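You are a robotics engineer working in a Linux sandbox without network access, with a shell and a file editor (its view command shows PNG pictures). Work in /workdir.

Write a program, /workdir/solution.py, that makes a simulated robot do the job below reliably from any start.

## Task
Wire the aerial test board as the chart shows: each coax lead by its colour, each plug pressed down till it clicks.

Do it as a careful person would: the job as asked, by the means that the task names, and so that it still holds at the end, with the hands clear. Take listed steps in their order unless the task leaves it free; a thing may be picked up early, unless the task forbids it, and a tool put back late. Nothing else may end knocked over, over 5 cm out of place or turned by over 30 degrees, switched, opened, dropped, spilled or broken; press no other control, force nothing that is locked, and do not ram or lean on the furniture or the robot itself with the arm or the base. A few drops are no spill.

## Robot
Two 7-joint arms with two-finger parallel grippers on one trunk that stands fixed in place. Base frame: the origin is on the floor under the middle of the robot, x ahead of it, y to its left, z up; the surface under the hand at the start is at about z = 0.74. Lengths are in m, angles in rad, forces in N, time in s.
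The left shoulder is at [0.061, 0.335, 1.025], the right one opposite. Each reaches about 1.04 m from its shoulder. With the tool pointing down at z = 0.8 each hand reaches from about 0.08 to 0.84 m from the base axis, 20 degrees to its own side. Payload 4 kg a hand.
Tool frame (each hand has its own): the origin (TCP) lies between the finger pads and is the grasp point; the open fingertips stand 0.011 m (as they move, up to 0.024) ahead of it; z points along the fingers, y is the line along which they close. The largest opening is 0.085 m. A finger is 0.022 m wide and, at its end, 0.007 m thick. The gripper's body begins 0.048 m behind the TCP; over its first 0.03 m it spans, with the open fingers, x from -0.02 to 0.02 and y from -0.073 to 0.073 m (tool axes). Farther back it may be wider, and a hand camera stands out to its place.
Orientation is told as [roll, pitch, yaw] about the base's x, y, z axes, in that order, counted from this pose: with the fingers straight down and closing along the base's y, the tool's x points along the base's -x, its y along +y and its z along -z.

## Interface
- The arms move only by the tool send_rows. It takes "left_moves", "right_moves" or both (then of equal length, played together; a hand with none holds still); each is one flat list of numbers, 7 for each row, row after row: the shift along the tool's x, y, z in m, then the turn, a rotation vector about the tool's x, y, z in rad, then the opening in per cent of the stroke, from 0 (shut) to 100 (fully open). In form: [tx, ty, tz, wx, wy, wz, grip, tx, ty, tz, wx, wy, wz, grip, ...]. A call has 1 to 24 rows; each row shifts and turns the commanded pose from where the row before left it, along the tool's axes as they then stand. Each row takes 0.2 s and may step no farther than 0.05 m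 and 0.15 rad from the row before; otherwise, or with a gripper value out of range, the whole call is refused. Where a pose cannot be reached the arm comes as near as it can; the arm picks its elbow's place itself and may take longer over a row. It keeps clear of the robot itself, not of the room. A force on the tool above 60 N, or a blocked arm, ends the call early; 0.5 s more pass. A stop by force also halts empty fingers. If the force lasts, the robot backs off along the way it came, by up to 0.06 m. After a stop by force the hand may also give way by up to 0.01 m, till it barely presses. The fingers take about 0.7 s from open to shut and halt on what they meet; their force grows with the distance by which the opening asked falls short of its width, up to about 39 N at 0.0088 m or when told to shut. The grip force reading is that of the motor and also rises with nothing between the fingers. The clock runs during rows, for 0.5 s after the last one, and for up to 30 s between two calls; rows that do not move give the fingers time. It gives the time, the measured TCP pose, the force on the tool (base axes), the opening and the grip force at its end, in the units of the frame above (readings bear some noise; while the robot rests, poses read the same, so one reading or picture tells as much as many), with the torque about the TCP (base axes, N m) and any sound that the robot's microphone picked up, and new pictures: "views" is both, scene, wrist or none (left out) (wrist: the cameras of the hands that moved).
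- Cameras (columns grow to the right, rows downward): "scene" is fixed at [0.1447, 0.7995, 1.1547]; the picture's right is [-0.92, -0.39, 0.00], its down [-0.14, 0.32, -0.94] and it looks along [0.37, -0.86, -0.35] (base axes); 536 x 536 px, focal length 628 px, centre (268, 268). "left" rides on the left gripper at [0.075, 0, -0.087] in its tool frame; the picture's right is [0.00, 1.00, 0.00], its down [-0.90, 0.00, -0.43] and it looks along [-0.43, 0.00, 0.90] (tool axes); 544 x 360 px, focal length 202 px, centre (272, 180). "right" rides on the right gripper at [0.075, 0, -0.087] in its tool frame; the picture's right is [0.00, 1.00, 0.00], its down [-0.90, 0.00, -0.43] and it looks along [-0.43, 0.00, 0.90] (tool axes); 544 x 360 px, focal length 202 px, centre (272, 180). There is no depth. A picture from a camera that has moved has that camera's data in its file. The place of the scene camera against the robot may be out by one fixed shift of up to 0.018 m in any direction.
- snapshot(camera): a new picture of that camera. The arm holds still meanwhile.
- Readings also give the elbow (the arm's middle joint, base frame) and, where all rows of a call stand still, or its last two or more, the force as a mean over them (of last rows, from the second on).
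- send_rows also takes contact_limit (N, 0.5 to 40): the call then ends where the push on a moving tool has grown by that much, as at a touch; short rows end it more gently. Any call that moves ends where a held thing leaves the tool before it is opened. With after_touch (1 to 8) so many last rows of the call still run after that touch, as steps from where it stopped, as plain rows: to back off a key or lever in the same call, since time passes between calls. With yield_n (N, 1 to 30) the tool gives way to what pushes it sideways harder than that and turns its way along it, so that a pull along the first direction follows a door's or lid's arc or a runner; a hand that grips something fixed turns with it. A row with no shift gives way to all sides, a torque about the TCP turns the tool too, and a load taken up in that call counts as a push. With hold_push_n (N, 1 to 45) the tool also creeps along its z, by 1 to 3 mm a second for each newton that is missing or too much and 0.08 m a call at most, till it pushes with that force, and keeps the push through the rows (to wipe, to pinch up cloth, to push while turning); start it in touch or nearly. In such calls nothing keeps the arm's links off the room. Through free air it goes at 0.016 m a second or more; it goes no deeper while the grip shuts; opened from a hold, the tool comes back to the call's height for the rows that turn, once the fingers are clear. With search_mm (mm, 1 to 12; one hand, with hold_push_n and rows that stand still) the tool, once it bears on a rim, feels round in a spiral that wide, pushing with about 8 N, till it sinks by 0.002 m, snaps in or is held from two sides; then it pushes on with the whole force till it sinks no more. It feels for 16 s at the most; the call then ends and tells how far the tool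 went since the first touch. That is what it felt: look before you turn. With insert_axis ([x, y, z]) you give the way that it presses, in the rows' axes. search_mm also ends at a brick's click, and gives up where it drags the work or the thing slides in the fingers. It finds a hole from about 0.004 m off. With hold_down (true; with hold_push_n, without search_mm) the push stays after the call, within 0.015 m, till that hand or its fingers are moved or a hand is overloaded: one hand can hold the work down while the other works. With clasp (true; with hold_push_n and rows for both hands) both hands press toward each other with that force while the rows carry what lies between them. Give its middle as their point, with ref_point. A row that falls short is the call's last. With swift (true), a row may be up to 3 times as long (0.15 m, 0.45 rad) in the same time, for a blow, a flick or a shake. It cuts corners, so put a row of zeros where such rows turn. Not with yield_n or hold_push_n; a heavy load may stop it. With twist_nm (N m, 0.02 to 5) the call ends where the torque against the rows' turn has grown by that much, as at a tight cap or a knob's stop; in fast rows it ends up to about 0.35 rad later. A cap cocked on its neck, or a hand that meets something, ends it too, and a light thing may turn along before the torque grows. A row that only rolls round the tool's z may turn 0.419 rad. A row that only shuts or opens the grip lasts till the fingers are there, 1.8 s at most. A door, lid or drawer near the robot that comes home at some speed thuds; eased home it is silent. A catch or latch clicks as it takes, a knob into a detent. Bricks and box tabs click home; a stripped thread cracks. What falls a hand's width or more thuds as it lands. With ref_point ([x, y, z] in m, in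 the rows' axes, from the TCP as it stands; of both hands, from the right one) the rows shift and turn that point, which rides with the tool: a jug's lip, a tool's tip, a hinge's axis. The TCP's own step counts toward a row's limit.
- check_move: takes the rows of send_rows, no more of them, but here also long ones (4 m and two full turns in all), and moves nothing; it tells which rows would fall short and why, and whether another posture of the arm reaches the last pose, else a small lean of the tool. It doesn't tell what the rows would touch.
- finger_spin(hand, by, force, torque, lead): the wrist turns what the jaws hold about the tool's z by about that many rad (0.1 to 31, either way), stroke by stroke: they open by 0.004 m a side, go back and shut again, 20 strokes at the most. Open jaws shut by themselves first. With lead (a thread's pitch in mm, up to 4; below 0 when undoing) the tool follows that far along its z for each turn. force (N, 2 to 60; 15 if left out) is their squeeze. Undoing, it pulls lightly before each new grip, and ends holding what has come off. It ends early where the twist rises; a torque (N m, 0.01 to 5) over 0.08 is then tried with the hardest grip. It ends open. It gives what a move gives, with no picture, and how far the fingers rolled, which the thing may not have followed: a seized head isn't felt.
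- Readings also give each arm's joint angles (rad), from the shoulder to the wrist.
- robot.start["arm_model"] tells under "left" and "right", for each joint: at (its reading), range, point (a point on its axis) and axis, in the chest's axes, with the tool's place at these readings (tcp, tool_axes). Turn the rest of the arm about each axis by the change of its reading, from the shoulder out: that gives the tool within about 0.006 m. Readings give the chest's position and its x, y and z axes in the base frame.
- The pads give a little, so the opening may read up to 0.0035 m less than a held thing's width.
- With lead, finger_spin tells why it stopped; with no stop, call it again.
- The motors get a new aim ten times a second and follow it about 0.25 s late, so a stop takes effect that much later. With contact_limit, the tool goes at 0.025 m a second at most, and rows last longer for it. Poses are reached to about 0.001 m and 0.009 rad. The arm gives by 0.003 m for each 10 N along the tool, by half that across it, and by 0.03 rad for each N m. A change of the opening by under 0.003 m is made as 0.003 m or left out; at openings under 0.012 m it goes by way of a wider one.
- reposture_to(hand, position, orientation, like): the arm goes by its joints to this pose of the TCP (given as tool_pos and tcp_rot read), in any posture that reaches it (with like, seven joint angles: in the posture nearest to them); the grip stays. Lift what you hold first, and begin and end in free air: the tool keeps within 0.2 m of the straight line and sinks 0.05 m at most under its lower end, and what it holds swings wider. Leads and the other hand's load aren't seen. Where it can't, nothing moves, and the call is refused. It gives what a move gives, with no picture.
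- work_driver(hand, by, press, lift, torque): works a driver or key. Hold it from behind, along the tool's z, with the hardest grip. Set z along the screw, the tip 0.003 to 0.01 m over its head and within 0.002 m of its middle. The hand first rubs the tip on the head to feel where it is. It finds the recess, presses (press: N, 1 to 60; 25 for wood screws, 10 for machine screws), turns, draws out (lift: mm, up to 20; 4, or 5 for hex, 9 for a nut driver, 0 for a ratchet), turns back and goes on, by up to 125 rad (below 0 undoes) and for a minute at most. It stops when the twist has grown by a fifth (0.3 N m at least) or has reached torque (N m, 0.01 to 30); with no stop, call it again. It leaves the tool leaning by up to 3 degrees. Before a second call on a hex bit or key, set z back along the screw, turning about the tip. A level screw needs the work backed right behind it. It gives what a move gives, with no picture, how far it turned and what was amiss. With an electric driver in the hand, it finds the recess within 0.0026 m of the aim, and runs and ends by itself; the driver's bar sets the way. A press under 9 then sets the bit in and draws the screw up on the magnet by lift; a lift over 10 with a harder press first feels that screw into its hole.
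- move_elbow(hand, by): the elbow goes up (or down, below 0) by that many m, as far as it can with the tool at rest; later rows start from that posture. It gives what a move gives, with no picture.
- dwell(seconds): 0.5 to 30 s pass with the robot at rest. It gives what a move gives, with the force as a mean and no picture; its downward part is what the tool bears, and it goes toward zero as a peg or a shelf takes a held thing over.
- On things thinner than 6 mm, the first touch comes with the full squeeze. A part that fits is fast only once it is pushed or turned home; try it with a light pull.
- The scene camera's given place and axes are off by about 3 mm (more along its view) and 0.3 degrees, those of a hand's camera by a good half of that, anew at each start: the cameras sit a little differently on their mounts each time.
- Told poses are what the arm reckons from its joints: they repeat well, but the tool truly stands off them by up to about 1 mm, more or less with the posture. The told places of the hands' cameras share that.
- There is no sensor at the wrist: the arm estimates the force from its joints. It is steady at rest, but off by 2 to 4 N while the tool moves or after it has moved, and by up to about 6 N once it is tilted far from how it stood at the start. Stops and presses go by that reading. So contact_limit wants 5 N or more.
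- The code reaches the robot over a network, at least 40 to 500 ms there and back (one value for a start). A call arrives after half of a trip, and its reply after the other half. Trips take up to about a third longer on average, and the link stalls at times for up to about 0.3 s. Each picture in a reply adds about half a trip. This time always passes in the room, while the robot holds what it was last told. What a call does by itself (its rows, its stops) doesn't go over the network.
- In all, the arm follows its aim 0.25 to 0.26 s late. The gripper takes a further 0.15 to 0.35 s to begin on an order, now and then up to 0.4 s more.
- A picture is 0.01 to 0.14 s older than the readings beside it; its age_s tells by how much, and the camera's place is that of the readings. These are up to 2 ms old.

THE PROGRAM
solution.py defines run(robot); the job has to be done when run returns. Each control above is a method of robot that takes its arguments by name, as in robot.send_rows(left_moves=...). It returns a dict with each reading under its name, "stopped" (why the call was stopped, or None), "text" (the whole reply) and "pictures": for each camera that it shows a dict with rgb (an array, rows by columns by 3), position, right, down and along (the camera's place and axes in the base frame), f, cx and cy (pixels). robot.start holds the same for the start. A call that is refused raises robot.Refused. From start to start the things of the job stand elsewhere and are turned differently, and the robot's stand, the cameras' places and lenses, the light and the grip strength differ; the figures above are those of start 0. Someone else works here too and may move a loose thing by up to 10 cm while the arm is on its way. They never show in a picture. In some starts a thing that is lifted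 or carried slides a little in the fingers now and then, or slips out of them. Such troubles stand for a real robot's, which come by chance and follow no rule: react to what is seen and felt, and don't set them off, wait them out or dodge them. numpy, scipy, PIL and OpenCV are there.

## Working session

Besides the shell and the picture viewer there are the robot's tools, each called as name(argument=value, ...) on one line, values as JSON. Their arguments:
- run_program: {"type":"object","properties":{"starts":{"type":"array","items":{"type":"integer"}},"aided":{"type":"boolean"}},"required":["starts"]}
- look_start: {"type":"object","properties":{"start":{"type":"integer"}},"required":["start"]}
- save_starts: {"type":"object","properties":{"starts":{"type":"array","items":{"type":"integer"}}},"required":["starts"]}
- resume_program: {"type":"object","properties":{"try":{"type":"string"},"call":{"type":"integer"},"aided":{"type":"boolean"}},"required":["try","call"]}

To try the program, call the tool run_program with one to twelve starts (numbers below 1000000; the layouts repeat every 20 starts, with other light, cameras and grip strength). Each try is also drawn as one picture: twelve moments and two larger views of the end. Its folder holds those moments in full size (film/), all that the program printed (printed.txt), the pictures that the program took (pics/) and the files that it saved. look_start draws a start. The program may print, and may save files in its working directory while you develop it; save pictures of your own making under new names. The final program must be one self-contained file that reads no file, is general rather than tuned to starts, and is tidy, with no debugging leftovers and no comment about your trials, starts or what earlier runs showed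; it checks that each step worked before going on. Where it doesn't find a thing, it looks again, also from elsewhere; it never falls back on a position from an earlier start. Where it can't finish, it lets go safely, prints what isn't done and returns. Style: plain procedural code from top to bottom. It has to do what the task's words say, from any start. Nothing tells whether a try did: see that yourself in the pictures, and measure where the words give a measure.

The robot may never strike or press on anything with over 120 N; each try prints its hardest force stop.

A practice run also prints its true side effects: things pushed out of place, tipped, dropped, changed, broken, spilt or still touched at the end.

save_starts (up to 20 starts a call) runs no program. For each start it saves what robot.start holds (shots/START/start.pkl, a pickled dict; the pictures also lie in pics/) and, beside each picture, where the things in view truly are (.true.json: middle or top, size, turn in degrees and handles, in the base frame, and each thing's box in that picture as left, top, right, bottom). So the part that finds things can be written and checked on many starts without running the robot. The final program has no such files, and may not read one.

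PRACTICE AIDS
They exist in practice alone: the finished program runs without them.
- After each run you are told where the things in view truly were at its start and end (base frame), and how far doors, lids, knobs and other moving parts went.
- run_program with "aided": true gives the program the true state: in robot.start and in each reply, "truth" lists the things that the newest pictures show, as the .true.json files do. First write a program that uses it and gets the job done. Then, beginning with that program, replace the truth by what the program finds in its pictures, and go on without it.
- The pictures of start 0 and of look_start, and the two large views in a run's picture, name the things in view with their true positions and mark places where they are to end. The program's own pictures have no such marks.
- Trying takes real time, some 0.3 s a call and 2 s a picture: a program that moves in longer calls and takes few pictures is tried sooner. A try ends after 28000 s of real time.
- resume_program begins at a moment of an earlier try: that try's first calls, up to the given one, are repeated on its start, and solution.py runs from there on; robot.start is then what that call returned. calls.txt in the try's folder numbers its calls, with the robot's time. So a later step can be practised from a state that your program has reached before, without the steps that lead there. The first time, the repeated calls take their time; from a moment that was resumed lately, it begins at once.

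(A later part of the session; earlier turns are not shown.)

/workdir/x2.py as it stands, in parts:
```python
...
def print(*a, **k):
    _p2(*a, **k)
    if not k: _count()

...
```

run_program(starts=[412,413,414,415,416,417,418,419,420,421,422,423])

```text
start 412: the program ran to its end; ended at 1683 s after 878 calls; force stops 0; side effects: none; picture: runs/068_start412/film.png
truly, at the start (base frame, m): yellow coax lead middle [0.534, 0.181, 0.743]; yellow coax plug middle [0.435, 0.206, 0.747], turned -91.0 degrees; yellow coax plug middle [0.434, 0.162, 0.747], turned -91.0 degrees; green coax lead middle [0.661, 0.138, 0.743]; green coax plug middle [0.569, 0.18, 0.747], turned -102.0 degrees; green coax plug middle [0.558, 0.137, 0.747], turned -101.0 degrees; red coax lead middle [0.51, 0.324, 0.743]; red coax plug middle [0.408, 0.313, 0.747], turned -71.0 degrees; red coax plug middle [0.422, 0.272, 0.747], turned -71.0 degrees; blue coax lead middle [0.527, -0.391, 0.745]; blue coax plug middle [0.428, -0.408, 0.748], turned -68.0 degrees; blue coax plug middle [0.444, -0.452, 0.747], turned -65.0 degrees; purple coax lead middle [0.492, -0.338, 0.745]; purple coax plug middle [0.417, -0.272, 0.747], turned -119.0 degrees; purple coax plug middle [0.394, -0.307, 0.747], turned -119.0 degrees
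truly, at the end (base frame, m): yellow coax lead middle [0.551, 0.027, 0.809]; yellow coax plug middle [0.519, -0.04, 0.79], turned -18.0 degrees; yellow coax plug middle [0.65, 0.045, 0.812], turned -42.0 degrees; green coax lead middle [0.504, -0.032, 0.823]; green coax plug middle [0.52, -0.087, 0.79], turned -114.0 degrees; green coax plug middle [0.52, 0.063, 0.799], turned -89.0 degrees; red coax lead middle [0.547, -0.065, 0.863]; red coax plug middle [0.52, -0.143, 0.794], turned -103.0 degrees; red coax plug middle [0.52, 0.017, 0.798], turned -75.0 degrees; blue coax lead middle [0.598, -0.162, 0.87]; blue coax plug middle [0.52, -0.189, 0.794], turned -123.0 degrees; blue coax plug middle [0.65, -0.093, 0.812], turned -129.0 degrees; purple coax lead middle [0.594, -0.208, 0.872]; purple coax plug middle [0.52, -0.235, 0.794], turned -126.0 degrees; purple coax plug middle [0.65, -0.143, 0.812], turned -128.0 degrees
green lead: something was in the fingers' way
yellow lead: the plug in earth block IN did not click
done: all leads are wired as the chart shows, and every plug has clicked

start 413: the program ran to its end; ended at 949 s after 436 calls; force stops 0; side effects: none; picture: runs/068_start413/film.png
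truly, at the start (base frame, m): yellow coax lead middle [0.399, 0.247, 0.743]; yellow coax plug middle [0.304, 0.283, 0.747], turned -98.0 degrees; yellow coax plug middle [0.297, 0.24, 0.747], turned -98.0 degrees; green coax lead middle [0.371, 0.166, 0.744]; green coax plug middle [0.292, 0.152, 0.747], turned -97.0 degrees; green coax plug middle [0.287, 0.108, 0.747], turned -97.0 degrees; red coax lead middle [0.487, 0.288, 0.744]; red coax plug middle [0.385, 0.296, 0.747], turned -82.0 degrees; red coax plug middle [0.392, 0.252, 0.748], turned -81.0 degrees; blue coax lead middle [0.645, -0.402, 0.743]; blue coax plug middle [0.553, -0.353, 0.747], turned -104.0 degrees; blue coax plug middle [0.54, -0.423, 0.747], turned -91.0 degrees; purple coax lead middle [0.52, -0.343, 0.743]; purple coax plug middle [0.451, -0.269, 0.747], turned -125.0 degrees; purple coax plug middle [0.426, -0.305, 0.747], turned -125.0 degrees; wiring chart middle [0.773, -0.084, 0.873], turned -81.0 degrees
truly, at the end (base frame, m): yellow coax lead middle [0.488, 0.024, 0.874]; yellow coax plug middle [0.419, 0.01, 0.79], turned -101.0 degrees; yellow coax plug middle [0.55, 0.095, 0.812], turned -74.0 degrees; green coax lead middle [0.4, 0.038, 0.876]; green coax plug middle [0.42, -0.036, 0.79], turned 49.0 degrees; green coax plug middle [0.42, 0.114, 0.798], turned -74.0 degrees; red coax lead middle [0.448, -0.013, 0.868]; red coax plug middle [0.42, -0.093, 0.794], turned -116.0 degrees; red coax plug middle [0.42, 0.068, 0.798], turned -74.0 degrees; blue coax lead middle [0.488, -0.1, 0.881]; blue coax plug middle [0.42, -0.139, 0.794], turned -133.0 degrees; blue coax plug middle [0.55, -0.042, 0.812], turned -127.0 degrees; purple coax lead middle [0.473, -0.116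, 0.868]; purple coax plug middle [0.42, -0.185, 0.794], turned -135.0 degrees; purple coax plug middle [0.551, -0.093, 0.812], turned 80.0 degrees
red lead: something was in the fingers' way
green lead: something was in the fingers' way
done: all leads are wired as the chart shows, and every plug has clicked

start 414: the program ran to its end; ended at 1116 s after 511 calls; force stops 0; side effects: none; picture: runs/068_start414/film.png
truly, at the start (base frame, m): yellow coax lead middle [0.547, 0.369, 0.743]; yellow coax plug middle [0.443, 0.367, 0.747], turned -63.0 degrees; yellow coax plug middle [0.462, 0.328, 0.747], turned -63.0 degrees; green coax lead middle [0.579, 0.247, 0.743]; green coax plug middle [0.482, 0.28, 0.747], turned -96.0 degrees; green coax plug middle [0.478, 0.237, 0.747], turned -96.0 degrees; red coax lead middle [0.63, 0.407, 0.743]; red coax plug middle [0.546, 0.466, 0.747], turned -112.0 degrees; red coax plug middle [0.529, 0.425, 0.747], turned -112.0 degrees; blue coax lead middle [0.618, -0.332, 0.743]; blue coax plug middle [0.526, -0.288, 0.747], turned -103.0 degrees; blue coax plug middle [0.516, -0.331, 0.747], turned -103.0 degrees; purple coax lead middle [0.484, -0.223, 0.743]; purple coax plug middle [0.384, -0.245, 0.747], turned -65.0 degrees; purple coax plug middle [0.402, -0.285, 0.747], turned -65.0 degrees; wiring chart middle [0.817, -0.066, 0.873], turned -108.0 degrees
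truly, at the end (base frame, m): yellow coax lead middle [0.555, 0.07, 0.874]; yellow coax plug middle [0.471, 0.06, 0.79], turned -119.0 degrees; yellow coax plug middle [0.6, 0.145, 0.812], turned -61.0 degrees; green coax lead middle [0.48, 0.079, 0.883]; green coax plug middle [0.47, 0.164, 0.798], turned 134.0 degrees; green coax plug middle [0.469, 0.014, 0.79], turned -49.0 degrees; red coax lead middle [0.502, 0.04, 0.861]; red coax plug middle [0.47, -0.043, 0.794], turned -116.0 degrees; red coax plug middle [0.47, 0.118, 0.798], turned -68.0 degrees; blue coax lead middle [0.548, -0.064, 0.869]; blue coax plug middle [0.47, -0.089, 0.794], turned -120.0 degrees; blue coax plug middle [0.6, 0.007, 0.812], turned -128.0 degrees; purple coax lead middle [0.546, -0.109, 0.87]; purple coax plug middle [0.47, -0.135, 0.794], turned -118.0 degrees; purple coax plug middle [0.6, -0.043, 0.812], turned -126.0 degrees
red lead: something was in the fingers' way
red lead: something was in the fingers' way
red lead: something was in the fingers' way
green lead: something was in the fingers' way
done: all leads are wired as the chart shows, and every plug has clicked

start 415: the program ran to its end; ended at 900 s after 415 calls; force stops 0; side effects: none; picture: runs/068_start415/film.png
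truly, at the start (base frame, m): yellow coax lead middle [0.387, 0.226, 0.743]; yellow coax plug middle [0.295, 0.268, 0.747], turned -102.0 degrees; yellow coax plug middle [0.285, 0.225, 0.747], turned -102.0 degrees; green coax lead middle [0.512, 0.206, 0.743]; green coax plug middle [0.411, 0.23, 0.747], turned -89.0 degrees; green coax plug middle [0.415, 0.165, 0.747], turned -79.0 degrees; red coax lead middle [0.446, 0.417, 0.743]; red coax plug middle [0.344, 0.428, 0.747], turned -84.0 degrees; red coax plug middle [0.349, 0.385, 0.747], turned -84.0 degrees; blue coax lead middle [0.507, -0.463, 0.743]; blue coax plug middle [0.429, -0.397, 0.747], turned -118.0 degrees; blue coax plug middle [0.409, -0.436, 0.747], turned -118.0 degrees; purple coax lead middle [0.528, -0.322, 0.743]; purple coax plug middle [0.432, -0.29, 0.747], turned -96.0 degrees; purple coax plug middle [0.427, -0.334, 0.747], turned -96.0 degrees; wiring chart middle [0.719, -0.115, 0.873], turned -87.0 degrees
truly, at the end (base frame, m): yellow coax lead middle [0.444, 0.023, 0.875]; yellow coax plug middle [0.37, 0.01, 0.79], turned -106.0 degrees; yellow coax plug middle [0.5, 0.095, 0.812], turned -59.0 degrees; green coax lead middle [0.389, 0.038, 0.868]; green coax plug middle [0.37, -0.036, 0.79], turned -133.0 degrees; green coax plug middle [0.37, 0.114, 0.798], turned -74.0 degrees; red coax lead middle [0.398, -0.013, 0.867]; red coax plug middle [0.369, -0.093, 0.794], turned -154.0 degrees; red coax plug middle [0.37, 0.068, 0.798], turned -74.0 degrees; blue coax lead middle [0.441, -0.104, 0.881]; blue coax plug middle [0.37, -0.139, 0.794], turned -136.0 degrees; blue coax plug middle [0.5, -0.043, 0.812], turned -146.0 degrees; purple coax lead middle [0.422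, -0.115, 0.868]; purple coax plug middle [0.37, -0.185, 0.794], turned -135.0 degrees; purple coax plug middle [0.5, -0.093, 0.812], turned 75.0 degrees
green lead: something was in the fingers' way
done: all leads are wired as the chart shows, and every plug has clicked

start 416: the program ran to its end; ended at 800 s after 425 calls; force stops 0; side effects: none; picture: runs/068_start416/film.png
truly, at the start (base frame, m): yellow coax lead middle [0.536, 0.345, 0.743]; yellow coax plug middle [0.44, 0.381, 0.747], turned -98.0 degrees; yellow coax plug middle [0.434, 0.337, 0.747], turned -98.0 degrees; green coax lead middle [0.367, 0.233, 0.743]; green coax plug middle [0.266, 0.251, 0.747], turned -87.0 degrees; green coax plug middle [0.268, 0.207, 0.747], turned -87.0 degrees; red coax lead middle [0.524, 0.521, 0.743]; red coax plug middle [0.423, 0.509, 0.747], turned -71.0 degrees; red coax plug middle [0.437, 0.468, 0.747], turned -71.0 degrees; blue coax lead middle [0.372, -0.278, 0.743]; blue coax plug middle [0.275, -0.245, 0.747], turned -93.0 degrees; blue coax plug middle [0.272, -0.289, 0.747], turned -93.0 degrees; purple coax lead middle [0.508, -0.211, 0.743]; purple coax plug middle [0.406, -0.204, 0.747], turned -82.0 degrees; purple coax plug middle [0.413, -0.248, 0.747], turned -82.0 degrees; wiring chart middle [0.685, -0.095, 0.873], turned -98.0 degrees
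truly, at the end (base frame, m): yellow coax lead middle [0.439, 0.074, 0.877]; yellow coax plug middle [0.37, 0.06, 0.79], turned -101.0 degrees; yellow coax plug middle [0.5, 0.145, 0.812], turned -61.0 degrees; green coax lead middle [0.38, 0.079, 0.883]; green coax plug middle [0.37, 0.164, 0.798], turned 135.0 degrees; green coax plug middle [0.369, 0.014, 0.79], turned -50.0 degrees; red coax lead middle [0.396, 0.039, 0.869]; red coax plug middle [0.369, -0.042, 0.794], turned -152.0 degrees; red coax plug middle [0.37, 0.118, 0.798], turned -62.0 degrees; blue coax lead middle [0.447, -0.062, 0.87]; blue coax plug middle [0.37, -0.089, 0.794], turned -135.0 degrees; blue coax plug middle [0.5, 0.008, 0.812], turned -134.0 degrees; purple coax lead middle [0.447, -0.11, 0.87]; purple coax plug middle [0.37, -0.135, 0.794], turned -132.0 degrees; purple coax plug middle [0.5, -0.043, 0.812], turned -124.0 degrees
done: all leads are wired as the chart shows, and every plug has clicked

start 417: the program ran to its end; ended at 943 s after 487 calls; force stops 0; side effects: none; picture: runs/068_start417/film.png
truly, at the start (base frame, m): yellow coax lead middle [0.533, 0.3, 0.743]; yellow coax plug middle [0.434, 0.279, 0.747], turned -65.0 degrees; yellow coax plug middle [0.452, 0.239, 0.747], turned -65.0 degrees; green coax lead middle [0.519, 0.135, 0.743]; green coax plug middle [0.435, 0.188, 0.747], turned -116.0 degrees; green coax plug middle [0.415, 0.148, 0.747], turned -116.0 degrees; red coax lead middle [0.398, 0.305, 0.743]; red coax plug middle [0.299, 0.278, 0.747], turned -61.0 degrees; red coax plug middle [0.32, 0.239, 0.747], turned -62.0 degrees; blue coax lead middle [0.491, -0.415, 0.743]; blue coax plug middle [0.388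, -0.416, 0.747], turned -71.0 degrees; blue coax plug middle [0.402, -0.457, 0.747], turned -72.0 degrees; purple coax lead middle [0.573, -0.358, 0.743]; purple coax plug middle [0.474, -0.336, 0.747], turned -90.0 degrees; purple coax plug middle [0.474, -0.38, 0.747], turned -90.0 degrees; wiring chart middle [0.782, -0.067, 0.873], turned -81.0 degrees
truly, at the end (base frame, m): yellow coax lead middle [0.489, -0.025, 0.874]; yellow coax plug middle [0.42, -0.04, 0.79], turned -111.0 degrees; yellow coax plug middle [0.55, 0.045, 0.812], turned -59.0 degrees; green coax lead middle [0.438, -0.015, 0.87]; green coax plug middle [0.42, -0.086, 0.79], turned -123.0 degrees; green coax plug middle [0.42, 0.064, 0.798], turned -95.0 degrees; red coax lead middle [0.448, -0.063, 0.868]; red coax plug middle [0.42, -0.143, 0.794], turned -115.0 degrees; red coax plug middle [0.42, 0.018, 0.798], turned -73.0 degrees; blue coax lead middle [0.484, -0.148, 0.884]; blue coax plug middle [0.42, -0.189, 0.794], turned -141.0 degrees; blue coax plug middle [0.55, -0.093, 0.812], turned -159.0 degrees; purple coax lead middle [0.478, -0.17, 0.88]; purple coax plug middle [0.42, -0.235, 0.794], turned -104.0 degrees; purple coax plug middle [0.55, -0.143, 0.812], turned 79.0 degrees
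purple lead: the plug does not sit rightly in the fingers
done: all leads are wired as the chart shows, and every plug has clicked

start 418: the program ran to its end; ended at 1318 s after 585 calls; force stops 0; side effects: none; picture: runs/068_start418/film.png
truly, at the start (base frame, m): yellow coax lead middle [0.356, 0.222, 0.743]; yellow coax plug middle [0.28, 0.289, 0.747], turned -119.0 degrees; yellow coax plug middle [0.259, 0.25, 0.747], turned -119.0 degrees; green coax lead middle [0.369, 0.131, 0.743]; green coax plug middle [0.286, 0.18, 0.747], turned -120.0 degrees; green coax plug middle [0.265, 0.142, 0.747], turned -120.0 degrees; red coax lead middle [0.448, 0.328, 0.743]; red coax plug middle [0.353, 0.366, 0.747], turned -99.0 degrees; red coax plug middle [0.346, 0.323, 0.747], turned -99.0 degrees; blue coax lead middle [0.532, -0.436, 0.743]; blue coax plug middle [0.44, -0.393, 0.747], turned -103.0 degrees; blue coax plug middle [0.43, -0.436, 0.747], turned -103.0 degrees; purple coax lead middle [0.412, -0.354, 0.743]; purple coax plug middle [0.317, -0.321, 0.747], turned -99.0 degrees; purple coax plug middle [0.31, -0.364, 0.747], turned -99.0 degrees; wiring chart middle [0.733, 0.03, 0.873], turned -85.0 degrees
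truly, at the end (base frame, m): yellow coax lead middle [0.44, -0.017, 0.871]; yellow coax plug middle [0.37, -0.039, 0.79], turned -161.0 degrees; yellow coax plug middle [0.5, 0.045, 0.812], turned -77.0 degrees; green coax lead middle [0.368, 0.015, 0.828]; green coax plug middle [0.369, 0.064, 0.798], turned 13.0 degrees; green coax plug middle [0.37, -0.086, 0.79], turned 77.0 degrees; red coax lead middle [0.403, -0.056, 0.863]; red coax plug middle [0.37, -0.142, 0.795], turned -137.0 degrees; red coax plug middle [0.369, 0.016, 0.799], turned -80.0 degrees; blue coax lead middle [0.443, -0.156, 0.88]; blue coax plug middle [0.37, -0.189, 0.794], turned -128.0 degrees; blue coax plug middle [0.5, -0.093, 0.812], turned -146.0 degrees; purple coax lead middle [0.424, -0.17, 0.872]; purple coax plug middle [0.37, -0.235, 0.794], turned -141.0 degrees; purple coax plug middle [0.501, -0.143, 0.812], turned 73.0 degrees
green lead: the plug slipped out of the fingers
green lead: the plug in earth block OUT did not click
green lead: the plug was not gripped cleanly
done: all leads are wired as the chart shows, and every plug has clicked

start 419: the program ran to its end; ended at 805 s after 397 calls; force stops 0; side effects: none; picture: runs/068_start419/film.png
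truly, at the start (base frame, m): yellow coax lead middle [0.583, 0.358, 0.743]; yellow coax plug middle [0.482, 0.359, 0.747], turned -78.0 degrees; yellow coax plug middle [0.491, 0.316, 0.747], turned -78.0 degrees; green coax lead middle [0.443, 0.233, 0.743]; green coax plug middle [0.352, 0.275, 0.747], turned -106.0 degrees; green coax plug middle [0.339, 0.233, 0.747], turned -106.0 degrees; red coax lead middle [0.418, 0.411, 0.743]; red coax plug middle [0.317, 0.424, 0.747], turned -85.0 degrees; red coax plug middle [0.321, 0.38, 0.747], turned -85.0 degrees; blue coax lead middle [0.586, -0.266, 0.743]; blue coax plug middle [0.493, -0.307, 0.747], turned -54.0 degrees; blue coax plug middle [0.519, -0.342, 0.747], turned -54.0 degrees; purple coax lead middle [0.47, -0.236, 0.743]; purple coax plug middle [0.372, -0.209, 0.747], turned -93.0 degrees; purple coax plug middle [0.369, -0.252, 0.747], turned -93.0 degrees; wiring chart middle [0.743, -0.074, 0.873], turned -89.0 degrees
truly, at the end (base frame, m): yellow coax lead middle [0.49, 0.076, 0.877]; yellow coax plug middle [0.42, 0.06, 0.79], turned -103.0 degrees; yellow coax plug middle [0.55, 0.145, 0.812], turned -59.0 degrees; green coax lead middle [0.435, 0.079, 0.88]; green coax plug middle [0.42, 0.164, 0.798], turned 137.0 degrees; green coax plug middle [0.42, 0.014, 0.79], turned -50.0 degrees; red coax lead middle [0.447, 0.039, 0.869]; red coax plug middle [0.42, -0.043, 0.794], turned -144.0 degrees; red coax plug middle [0.42, 0.118, 0.798], turned -62.0 degrees; blue coax lead middle [0.486, -0.047, 0.882]; blue coax plug middle [0.42, -0.089, 0.794], turned -118.0 degrees; blue coax plug middle [0.549, 0.008, 0.812], turned -145.0 degrees; purple coax lead middle [0.472, -0.063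, 0.87]; purple coax plug middle [0.42, -0.135, 0.794], turned -115.0 degrees; purple coax plug middle [0.55, -0.043, 0.812], turned 59.0 degrees
done: all leads are wired as the chart shows, and every plug has clicked

start 420: the program ran to its end; ended at 1201 s after 589 calls; force stops 0; side effects: none; picture: runs/068_start420/film.png
truly, at the start (base frame, m): yellow coax lead middle [0.466, 0.192, 0.743]; yellow coax plug middle [0.365, 0.203, 0.747], turned -84.0 degrees; yellow coax plug middle [0.369, 0.16, 0.747], turned -84.0 degrees; green coax lead middle [0.573, 0.23, 0.743]; green coax plug middle [0.477, 0.194, 0.747], turned -57.0 degrees; green coax plug middle [0.502, 0.158, 0.747], turned -57.0 degrees; red coax lead middle [0.609, 0.338, 0.743]; red coax plug middle [0.527, 0.399, 0.747], turned -114.0 degrees; red coax plug middle [0.509, 0.359, 0.747], turned -114.0 degrees; blue coax lead middle [0.526, -0.473, 0.743]; blue coax plug middle [0.427, -0.446, 0.747], turned -93.0 degrees; blue coax plug middle [0.425, -0.49, 0.747], turned -93.0 degrees; purple coax lead middle [0.454, -0.271, 0.75]; purple coax plug middle [0.354, -0.245, 0.747], turned -65.0 degrees; purple coax plug middle [0.372, -0.285, 0.747], turned -65.0 degrees
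truly, at the end (base frame, m): yellow coax lead middle [0.541, -0.027, 0.874]; yellow coax plug middle [0.47, -0.04, 0.79], turned -117.0 degrees; yellow coax plug middle [0.6, 0.045, 0.812], turned -74.0 degrees; green coax lead middle [0.486, -0.012, 0.87]; green coax plug middle [0.47, -0.086, 0.79], turned -122.0 degrees; green coax plug middle [0.47, 0.064, 0.798], turned -69.0 degrees; red coax lead middle [0.497, -0.062, 0.868]; red coax plug middle [0.47, -0.143, 0.794], turned -129.0 degrees; red coax plug middle [0.47, 0.018, 0.798], turned -82.0 degrees; blue coax lead middle [0.547, -0.162, 0.873]; blue coax plug middle [0.471, -0.189, 0.794], turned -143.0 degrees; blue coax plug middle [0.6, -0.093, 0.812], turned -125.0 degrees; purple coax lead middle [0.543, -0.215, 0.844]; purple coax plug middle [0.47, -0.235, 0.794], turned -178.0 degrees; purple coax plug middle [0.6, -0.143, 0.812], turned -74.0 degrees
purple lead: the plug slipped out of the fingers
purple lead: the plug no longer lies where it was seen
done: all leads are wired as the chart shows, and every plug has clicked

start 421: the program ran to its end; ended at 743 s after 385 calls; force stops 0; side effects: none; picture: runs/068_start421/film.png
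truly, at the start (base frame, m): yellow coax lead middle [0.454, 0.316, 0.743]; yellow coax plug middle [0.354, 0.335, 0.747], turned -89.0 degrees; yellow coax plug middle [0.355, 0.292, 0.747], turned -89.0 degrees; green coax lead middle [0.516, 0.19, 0.743]; green coax plug middle [0.44, 0.253, 0.747], turned -124.0 degrees; green coax plug middle [0.415, 0.217, 0.747], turned -124.0 degrees; red coax lead middle [0.479, 0.444, 0.743]; red coax plug middle [0.377, 0.444, 0.747], turned -77.0 degrees; red coax plug middle [0.386, 0.401, 0.747], turned -77.0 degrees; blue coax lead middle [0.387, -0.272, 0.743]; blue coax plug middle [0.289, -0.243, 0.747], turned -95.0 degrees; blue coax plug middle [0.286, -0.286, 0.747], turned -95.0 degrees; purple coax lead middle [0.516, -0.265, 0.743]; purple coax plug middle [0.415, -0.28, 0.747], turned -68.0 degrees; purple coax plug middle [0.432, -0.32, 0.747], turned -70.0 degrees; wiring chart middle [0.736, -0.088, 0.873], turned -94.0 degrees
truly, at the end (base frame, m): yellow coax lead middle [0.492, 0.022, 0.874]; yellow coax plug middle [0.42, 0.01, 0.79], turned -101.0 degrees; yellow coax plug middle [0.55, 0.095, 0.812], turned -71.0 degrees; green coax lead middle [0.435, 0.036, 0.87]; green coax plug middle [0.42, -0.036, 0.79], turned -114.0 degrees; green coax plug middle [0.42, 0.114, 0.798], turned -75.0 degrees; red coax lead middle [0.448, -0.013, 0.867]; red coax plug middle [0.42, -0.093, 0.794], turned -134.0 degrees; red coax plug middle [0.42, 0.068, 0.798], turned -76.0 degrees; blue coax lead middle [0.497, -0.112, 0.871]; blue coax plug middle [0.42, -0.139, 0.794], turned -133.0 degrees; blue coax plug middle [0.55, -0.042, 0.812], turned -133.0 degrees; purple coax lead middle [0.497,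 -0.159, 0.869]; purple coax plug middle [0.42, -0.185, 0.794], turned -132.0 degrees; purple coax plug middle [0.55, -0.092, 0.812], turned -118.0 degrees
done: all leads are wired as the chart shows, and every plug has clicked

start 422: the program ran to its end; ended at 1123 s after 468 calls; force stops 0; side effects: none; picture: runs/068_start422/film.png
truly, at the start (base frame, m): yellow coax lead middle [0.408, 0.193, 0.743]; yellow coax plug middle [0.308, 0.212, 0.747], turned -88.0 degrees; yellow coax plug middle [0.31, 0.168, 0.747], turned -88.0 degrees; green coax lead middle [0.609, 0.228, 0.743]; green coax plug middle [0.523, 0.264, 0.747], turned -91.0 degrees; green coax plug middle [0.523, 0.22, 0.747], turned -91.0 degrees; red coax lead middle [0.454, 0.438, 0.743]; red coax plug middle [0.352, 0.444, 0.747], turned -80.0 degrees; red coax plug middle [0.359, 0.4, 0.747], turned -81.0 degrees; blue coax lead middle [0.511, -0.38, 0.743]; blue coax plug middle [0.409, -0.386, 0.747], turned -74.0 degrees; blue coax plug middle [0.421, -0.428, 0.747], turned -74.0 degrees; purple coax lead middle [0.445, -0.296, 0.743]; purple coax plug middle [0.354, -0.251, 0.747], turned -104.0 degrees; purple coax plug middle [0.344, -0.293, 0.747], turned -104.0 degrees; wiring chart middle [0.765, 0.059, 0.873], turned -84.0 degrees
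truly, at the end (base frame, m): yellow coax lead middle [0.472, 0.098, 0.852]; yellow coax plug middle [0.42, 0.011, 0.79], turned -101.0 degrees; yellow coax plug middle [0.55, 0.095, 0.812], turned -31.0 degrees; green coax lead middle [0.434, 0.051, 0.861]; green coax plug middle [0.42, -0.036, 0.79], turned -96.0 degrees; green coax plug middle [0.42, 0.114, 0.798], turned -75.0 degrees; red coax lead middle [0.441, -0.012, 0.867]; red coax plug middle [0.42, -0.093, 0.794], turned -120.0 degrees; red coax plug middle [0.42, 0.068, 0.798], turned -74.0 degrees; blue coax lead middle [0.498, -0.114, 0.869]; blue coax plug middle [0.42, -0.139, 0.794], turned -127.0 degrees; blue coax plug middle [0.55, -0.043, 0.812], turned -116.0 degrees; purple coax lead middle [0.497, -0.158, 0.867]; purple coax plug middle [0.42, -0.185, 0.794], turned -126.0 degrees; purple coax plug middle [0.55, -0.093, 0.812], turned 120.0 degrees
purple lead: the right arm was stopped: stopped (right hand): the held thing left the tool; the commanded pose is now the measured one
done: all leads are wired as the chart shows, and every plug has clicked

start 423: the program ran to its end; ended at 901 s after 469 calls; force stops 0; side effects: none; picture: runs/068_start423/film.png
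truly, at the start (base frame, m): yellow coax lead middle [0.445, 0.36, 0.743]; yellow coax plug middle [0.343, 0.365, 0.747], turned -81.0 degrees; yellow coax plug middle [0.35, 0.322, 0.747], turned -81.0 degrees; green coax lead middle [0.539, 0.278, 0.743]; green coax plug middle [0.44, 0.256, 0.747], turned -65.0 degrees; green coax plug middle [0.459, 0.216, 0.747], turned -65.0 degrees; red coax lead middle [0.623, 0.415, 0.743]; red coax plug middle [0.525, 0.444, 0.747], turned -94.0 degrees; red coax plug middle [0.522, 0.401, 0.747], turned -94.0 degrees; blue coax lead middle [0.397, -0.302, 0.743]; blue coax plug middle [0.313, -0.24, 0.747], turned -106.0 degrees; blue coax plug middle [0.302, -0.283, 0.747], turned -106.0 degrees; purple coax lead middle [0.58, -0.327, 0.743]; purple coax plug middle [0.493, -0.274, 0.747], turned -109.0 degrees; purple coax plug middle [0.479, -0.316, 0.747], turned -109.0 degrees; wiring chart middle [0.784, 0.045, 0.873], turned -86.0 degrees
truly, at the end (base frame, m): yellow coax lead middle [0.491, 0.024, 0.875]; yellow coax plug middle [0.421, 0.01, 0.79], turned -100.0 degrees; yellow coax plug middle [0.55, 0.095, 0.812], turned -65.0 degrees; green coax lead middle [0.439, 0.039, 0.869]; green coax plug middle [0.421, -0.036, 0.79], turned -116.0 degrees; green coax plug middle [0.42, 0.114, 0.798], turned -76.0 degrees; red coax lead middle [0.447, -0.012, 0.868]; red coax plug middle [0.42, -0.092, 0.794], turned -130.0 degrees; red coax plug middle [0.42, 0.068, 0.798], turned -74.0 degrees; blue coax lead middle [0.484, -0.094, 0.885]; blue coax plug middle [0.42, -0.139, 0.794], turned -130.0 degrees; blue coax plug middle [0.55, -0.042, 0.812], turned -160.0 degrees; purple coax lead middle [0.475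, -0.116, 0.878]; purple coax plug middle [0.42, -0.185, 0.794], turned -73.0 degrees; purple coax plug middle [0.55, -0.092, 0.812], turned 89.0 degrees
purple lead: the plug was not gripped cleanly
done: all leads are wired as the chart shows, and every plug has clicked
```

View /workdir/runs/068_start412/film.png

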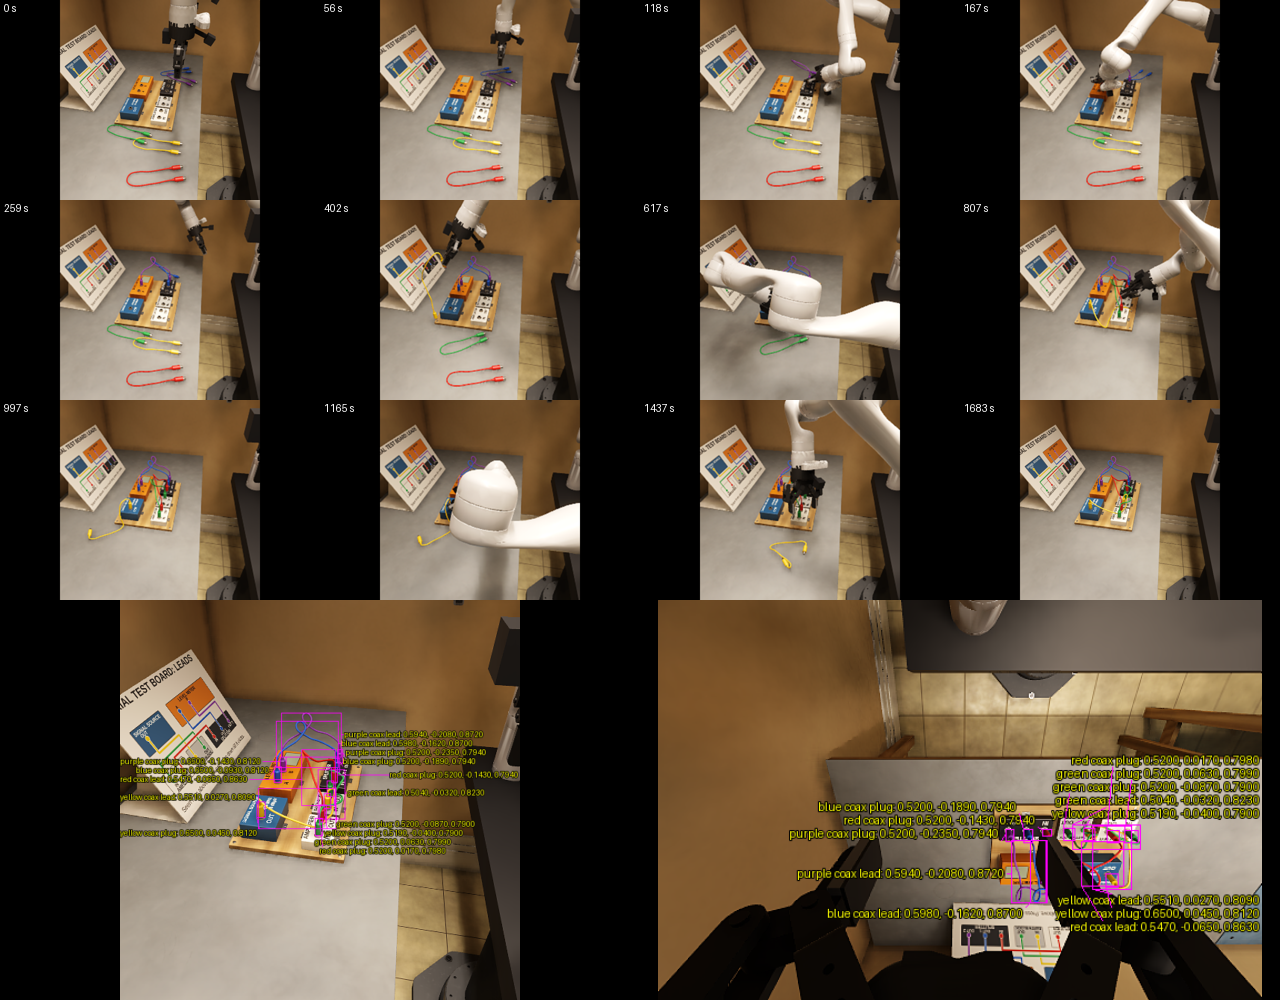

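View /workdir/runs/068_start418/film.png

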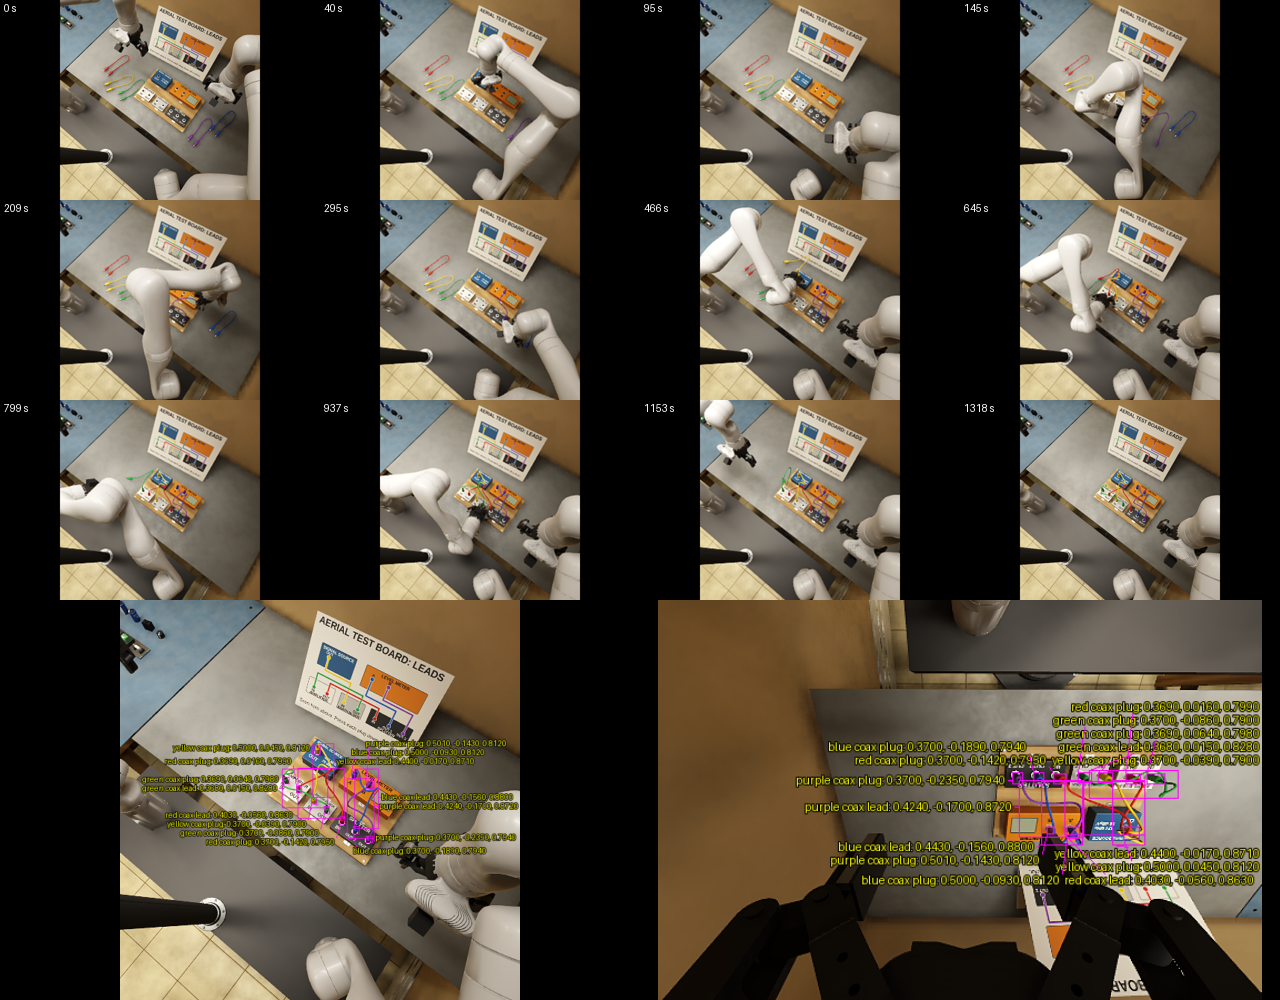

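```bash
cd /workdir; ls runs/068_start412 runs/068_start412/film; head -5 runs/068_start412/calls.txt | cut -c1-300; grep -c . runs/068_start412/calls.txt; ls runs/068_start412/pics | tail -5
```

```text
runs/068_start412:
calls.txt
film
film.png
pics
printed.txt
solution.py

runs/068_start412/film:
00_0s.png
01_56s.png
02_118s.png
03_167s.png
04_259s.png
05_402s.png
06_617s.png
07_807s.png
08_997s.png
09_1165s.png
10_1437s.png
11_1683s.png
1 3.9 s reposture_to
2 7.0 s reposture_to
3 10.4 s reposture_to
4 10.5 s snapshot
5 14.0 s reposture_to
878
929_left.png
934_right.json
934_right.png
940_left.json
940_left.png
```

```bash
cd /workdir && python3 - <<'E'
import glob
from PIL import Image
rows=[]
for s in (412,418,420,422):
    fs=sorted(glob.glob(f'runs/068_start{s}/pics/*.png'),key=lambda f:int(f.split('/')[-1].split('_')[0]))[-3:]
    print(fs)
    rows.append([Image.open(f).convert('RGB').crop((112,20,432,260)).resize((520,390),Image.LANCZOS) for f in fs])
W=Image.new('RGB',(1560,390*4))
for i,r in enumerate(rows):
    for j,im in enumerate(r): W.paste(im,(520*j,390*i))
W.save('/tmp/ends068.png')
E
```

```text
['runs/068_start412/pics/929_left.png', 'runs/068_start412/pics/934_right.png', 'runs/068_start412/pics/940_left.png']
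['runs/068_start418/pics/632_left.png', 'runs/068_start418/pics/637_right.png', 'runs/068_start418/pics/642_left.png']
['runs/068_start420/pics/635_left.png', 'runs/068_start420/pics/640_right.png', 'runs/068_start420/pics/646_left.png']
['runs/068_start422/pics/511_left.png', 'runs/068_start422/pics/516_right.png', 'runs/068_start422/pics/521_left.png']
```

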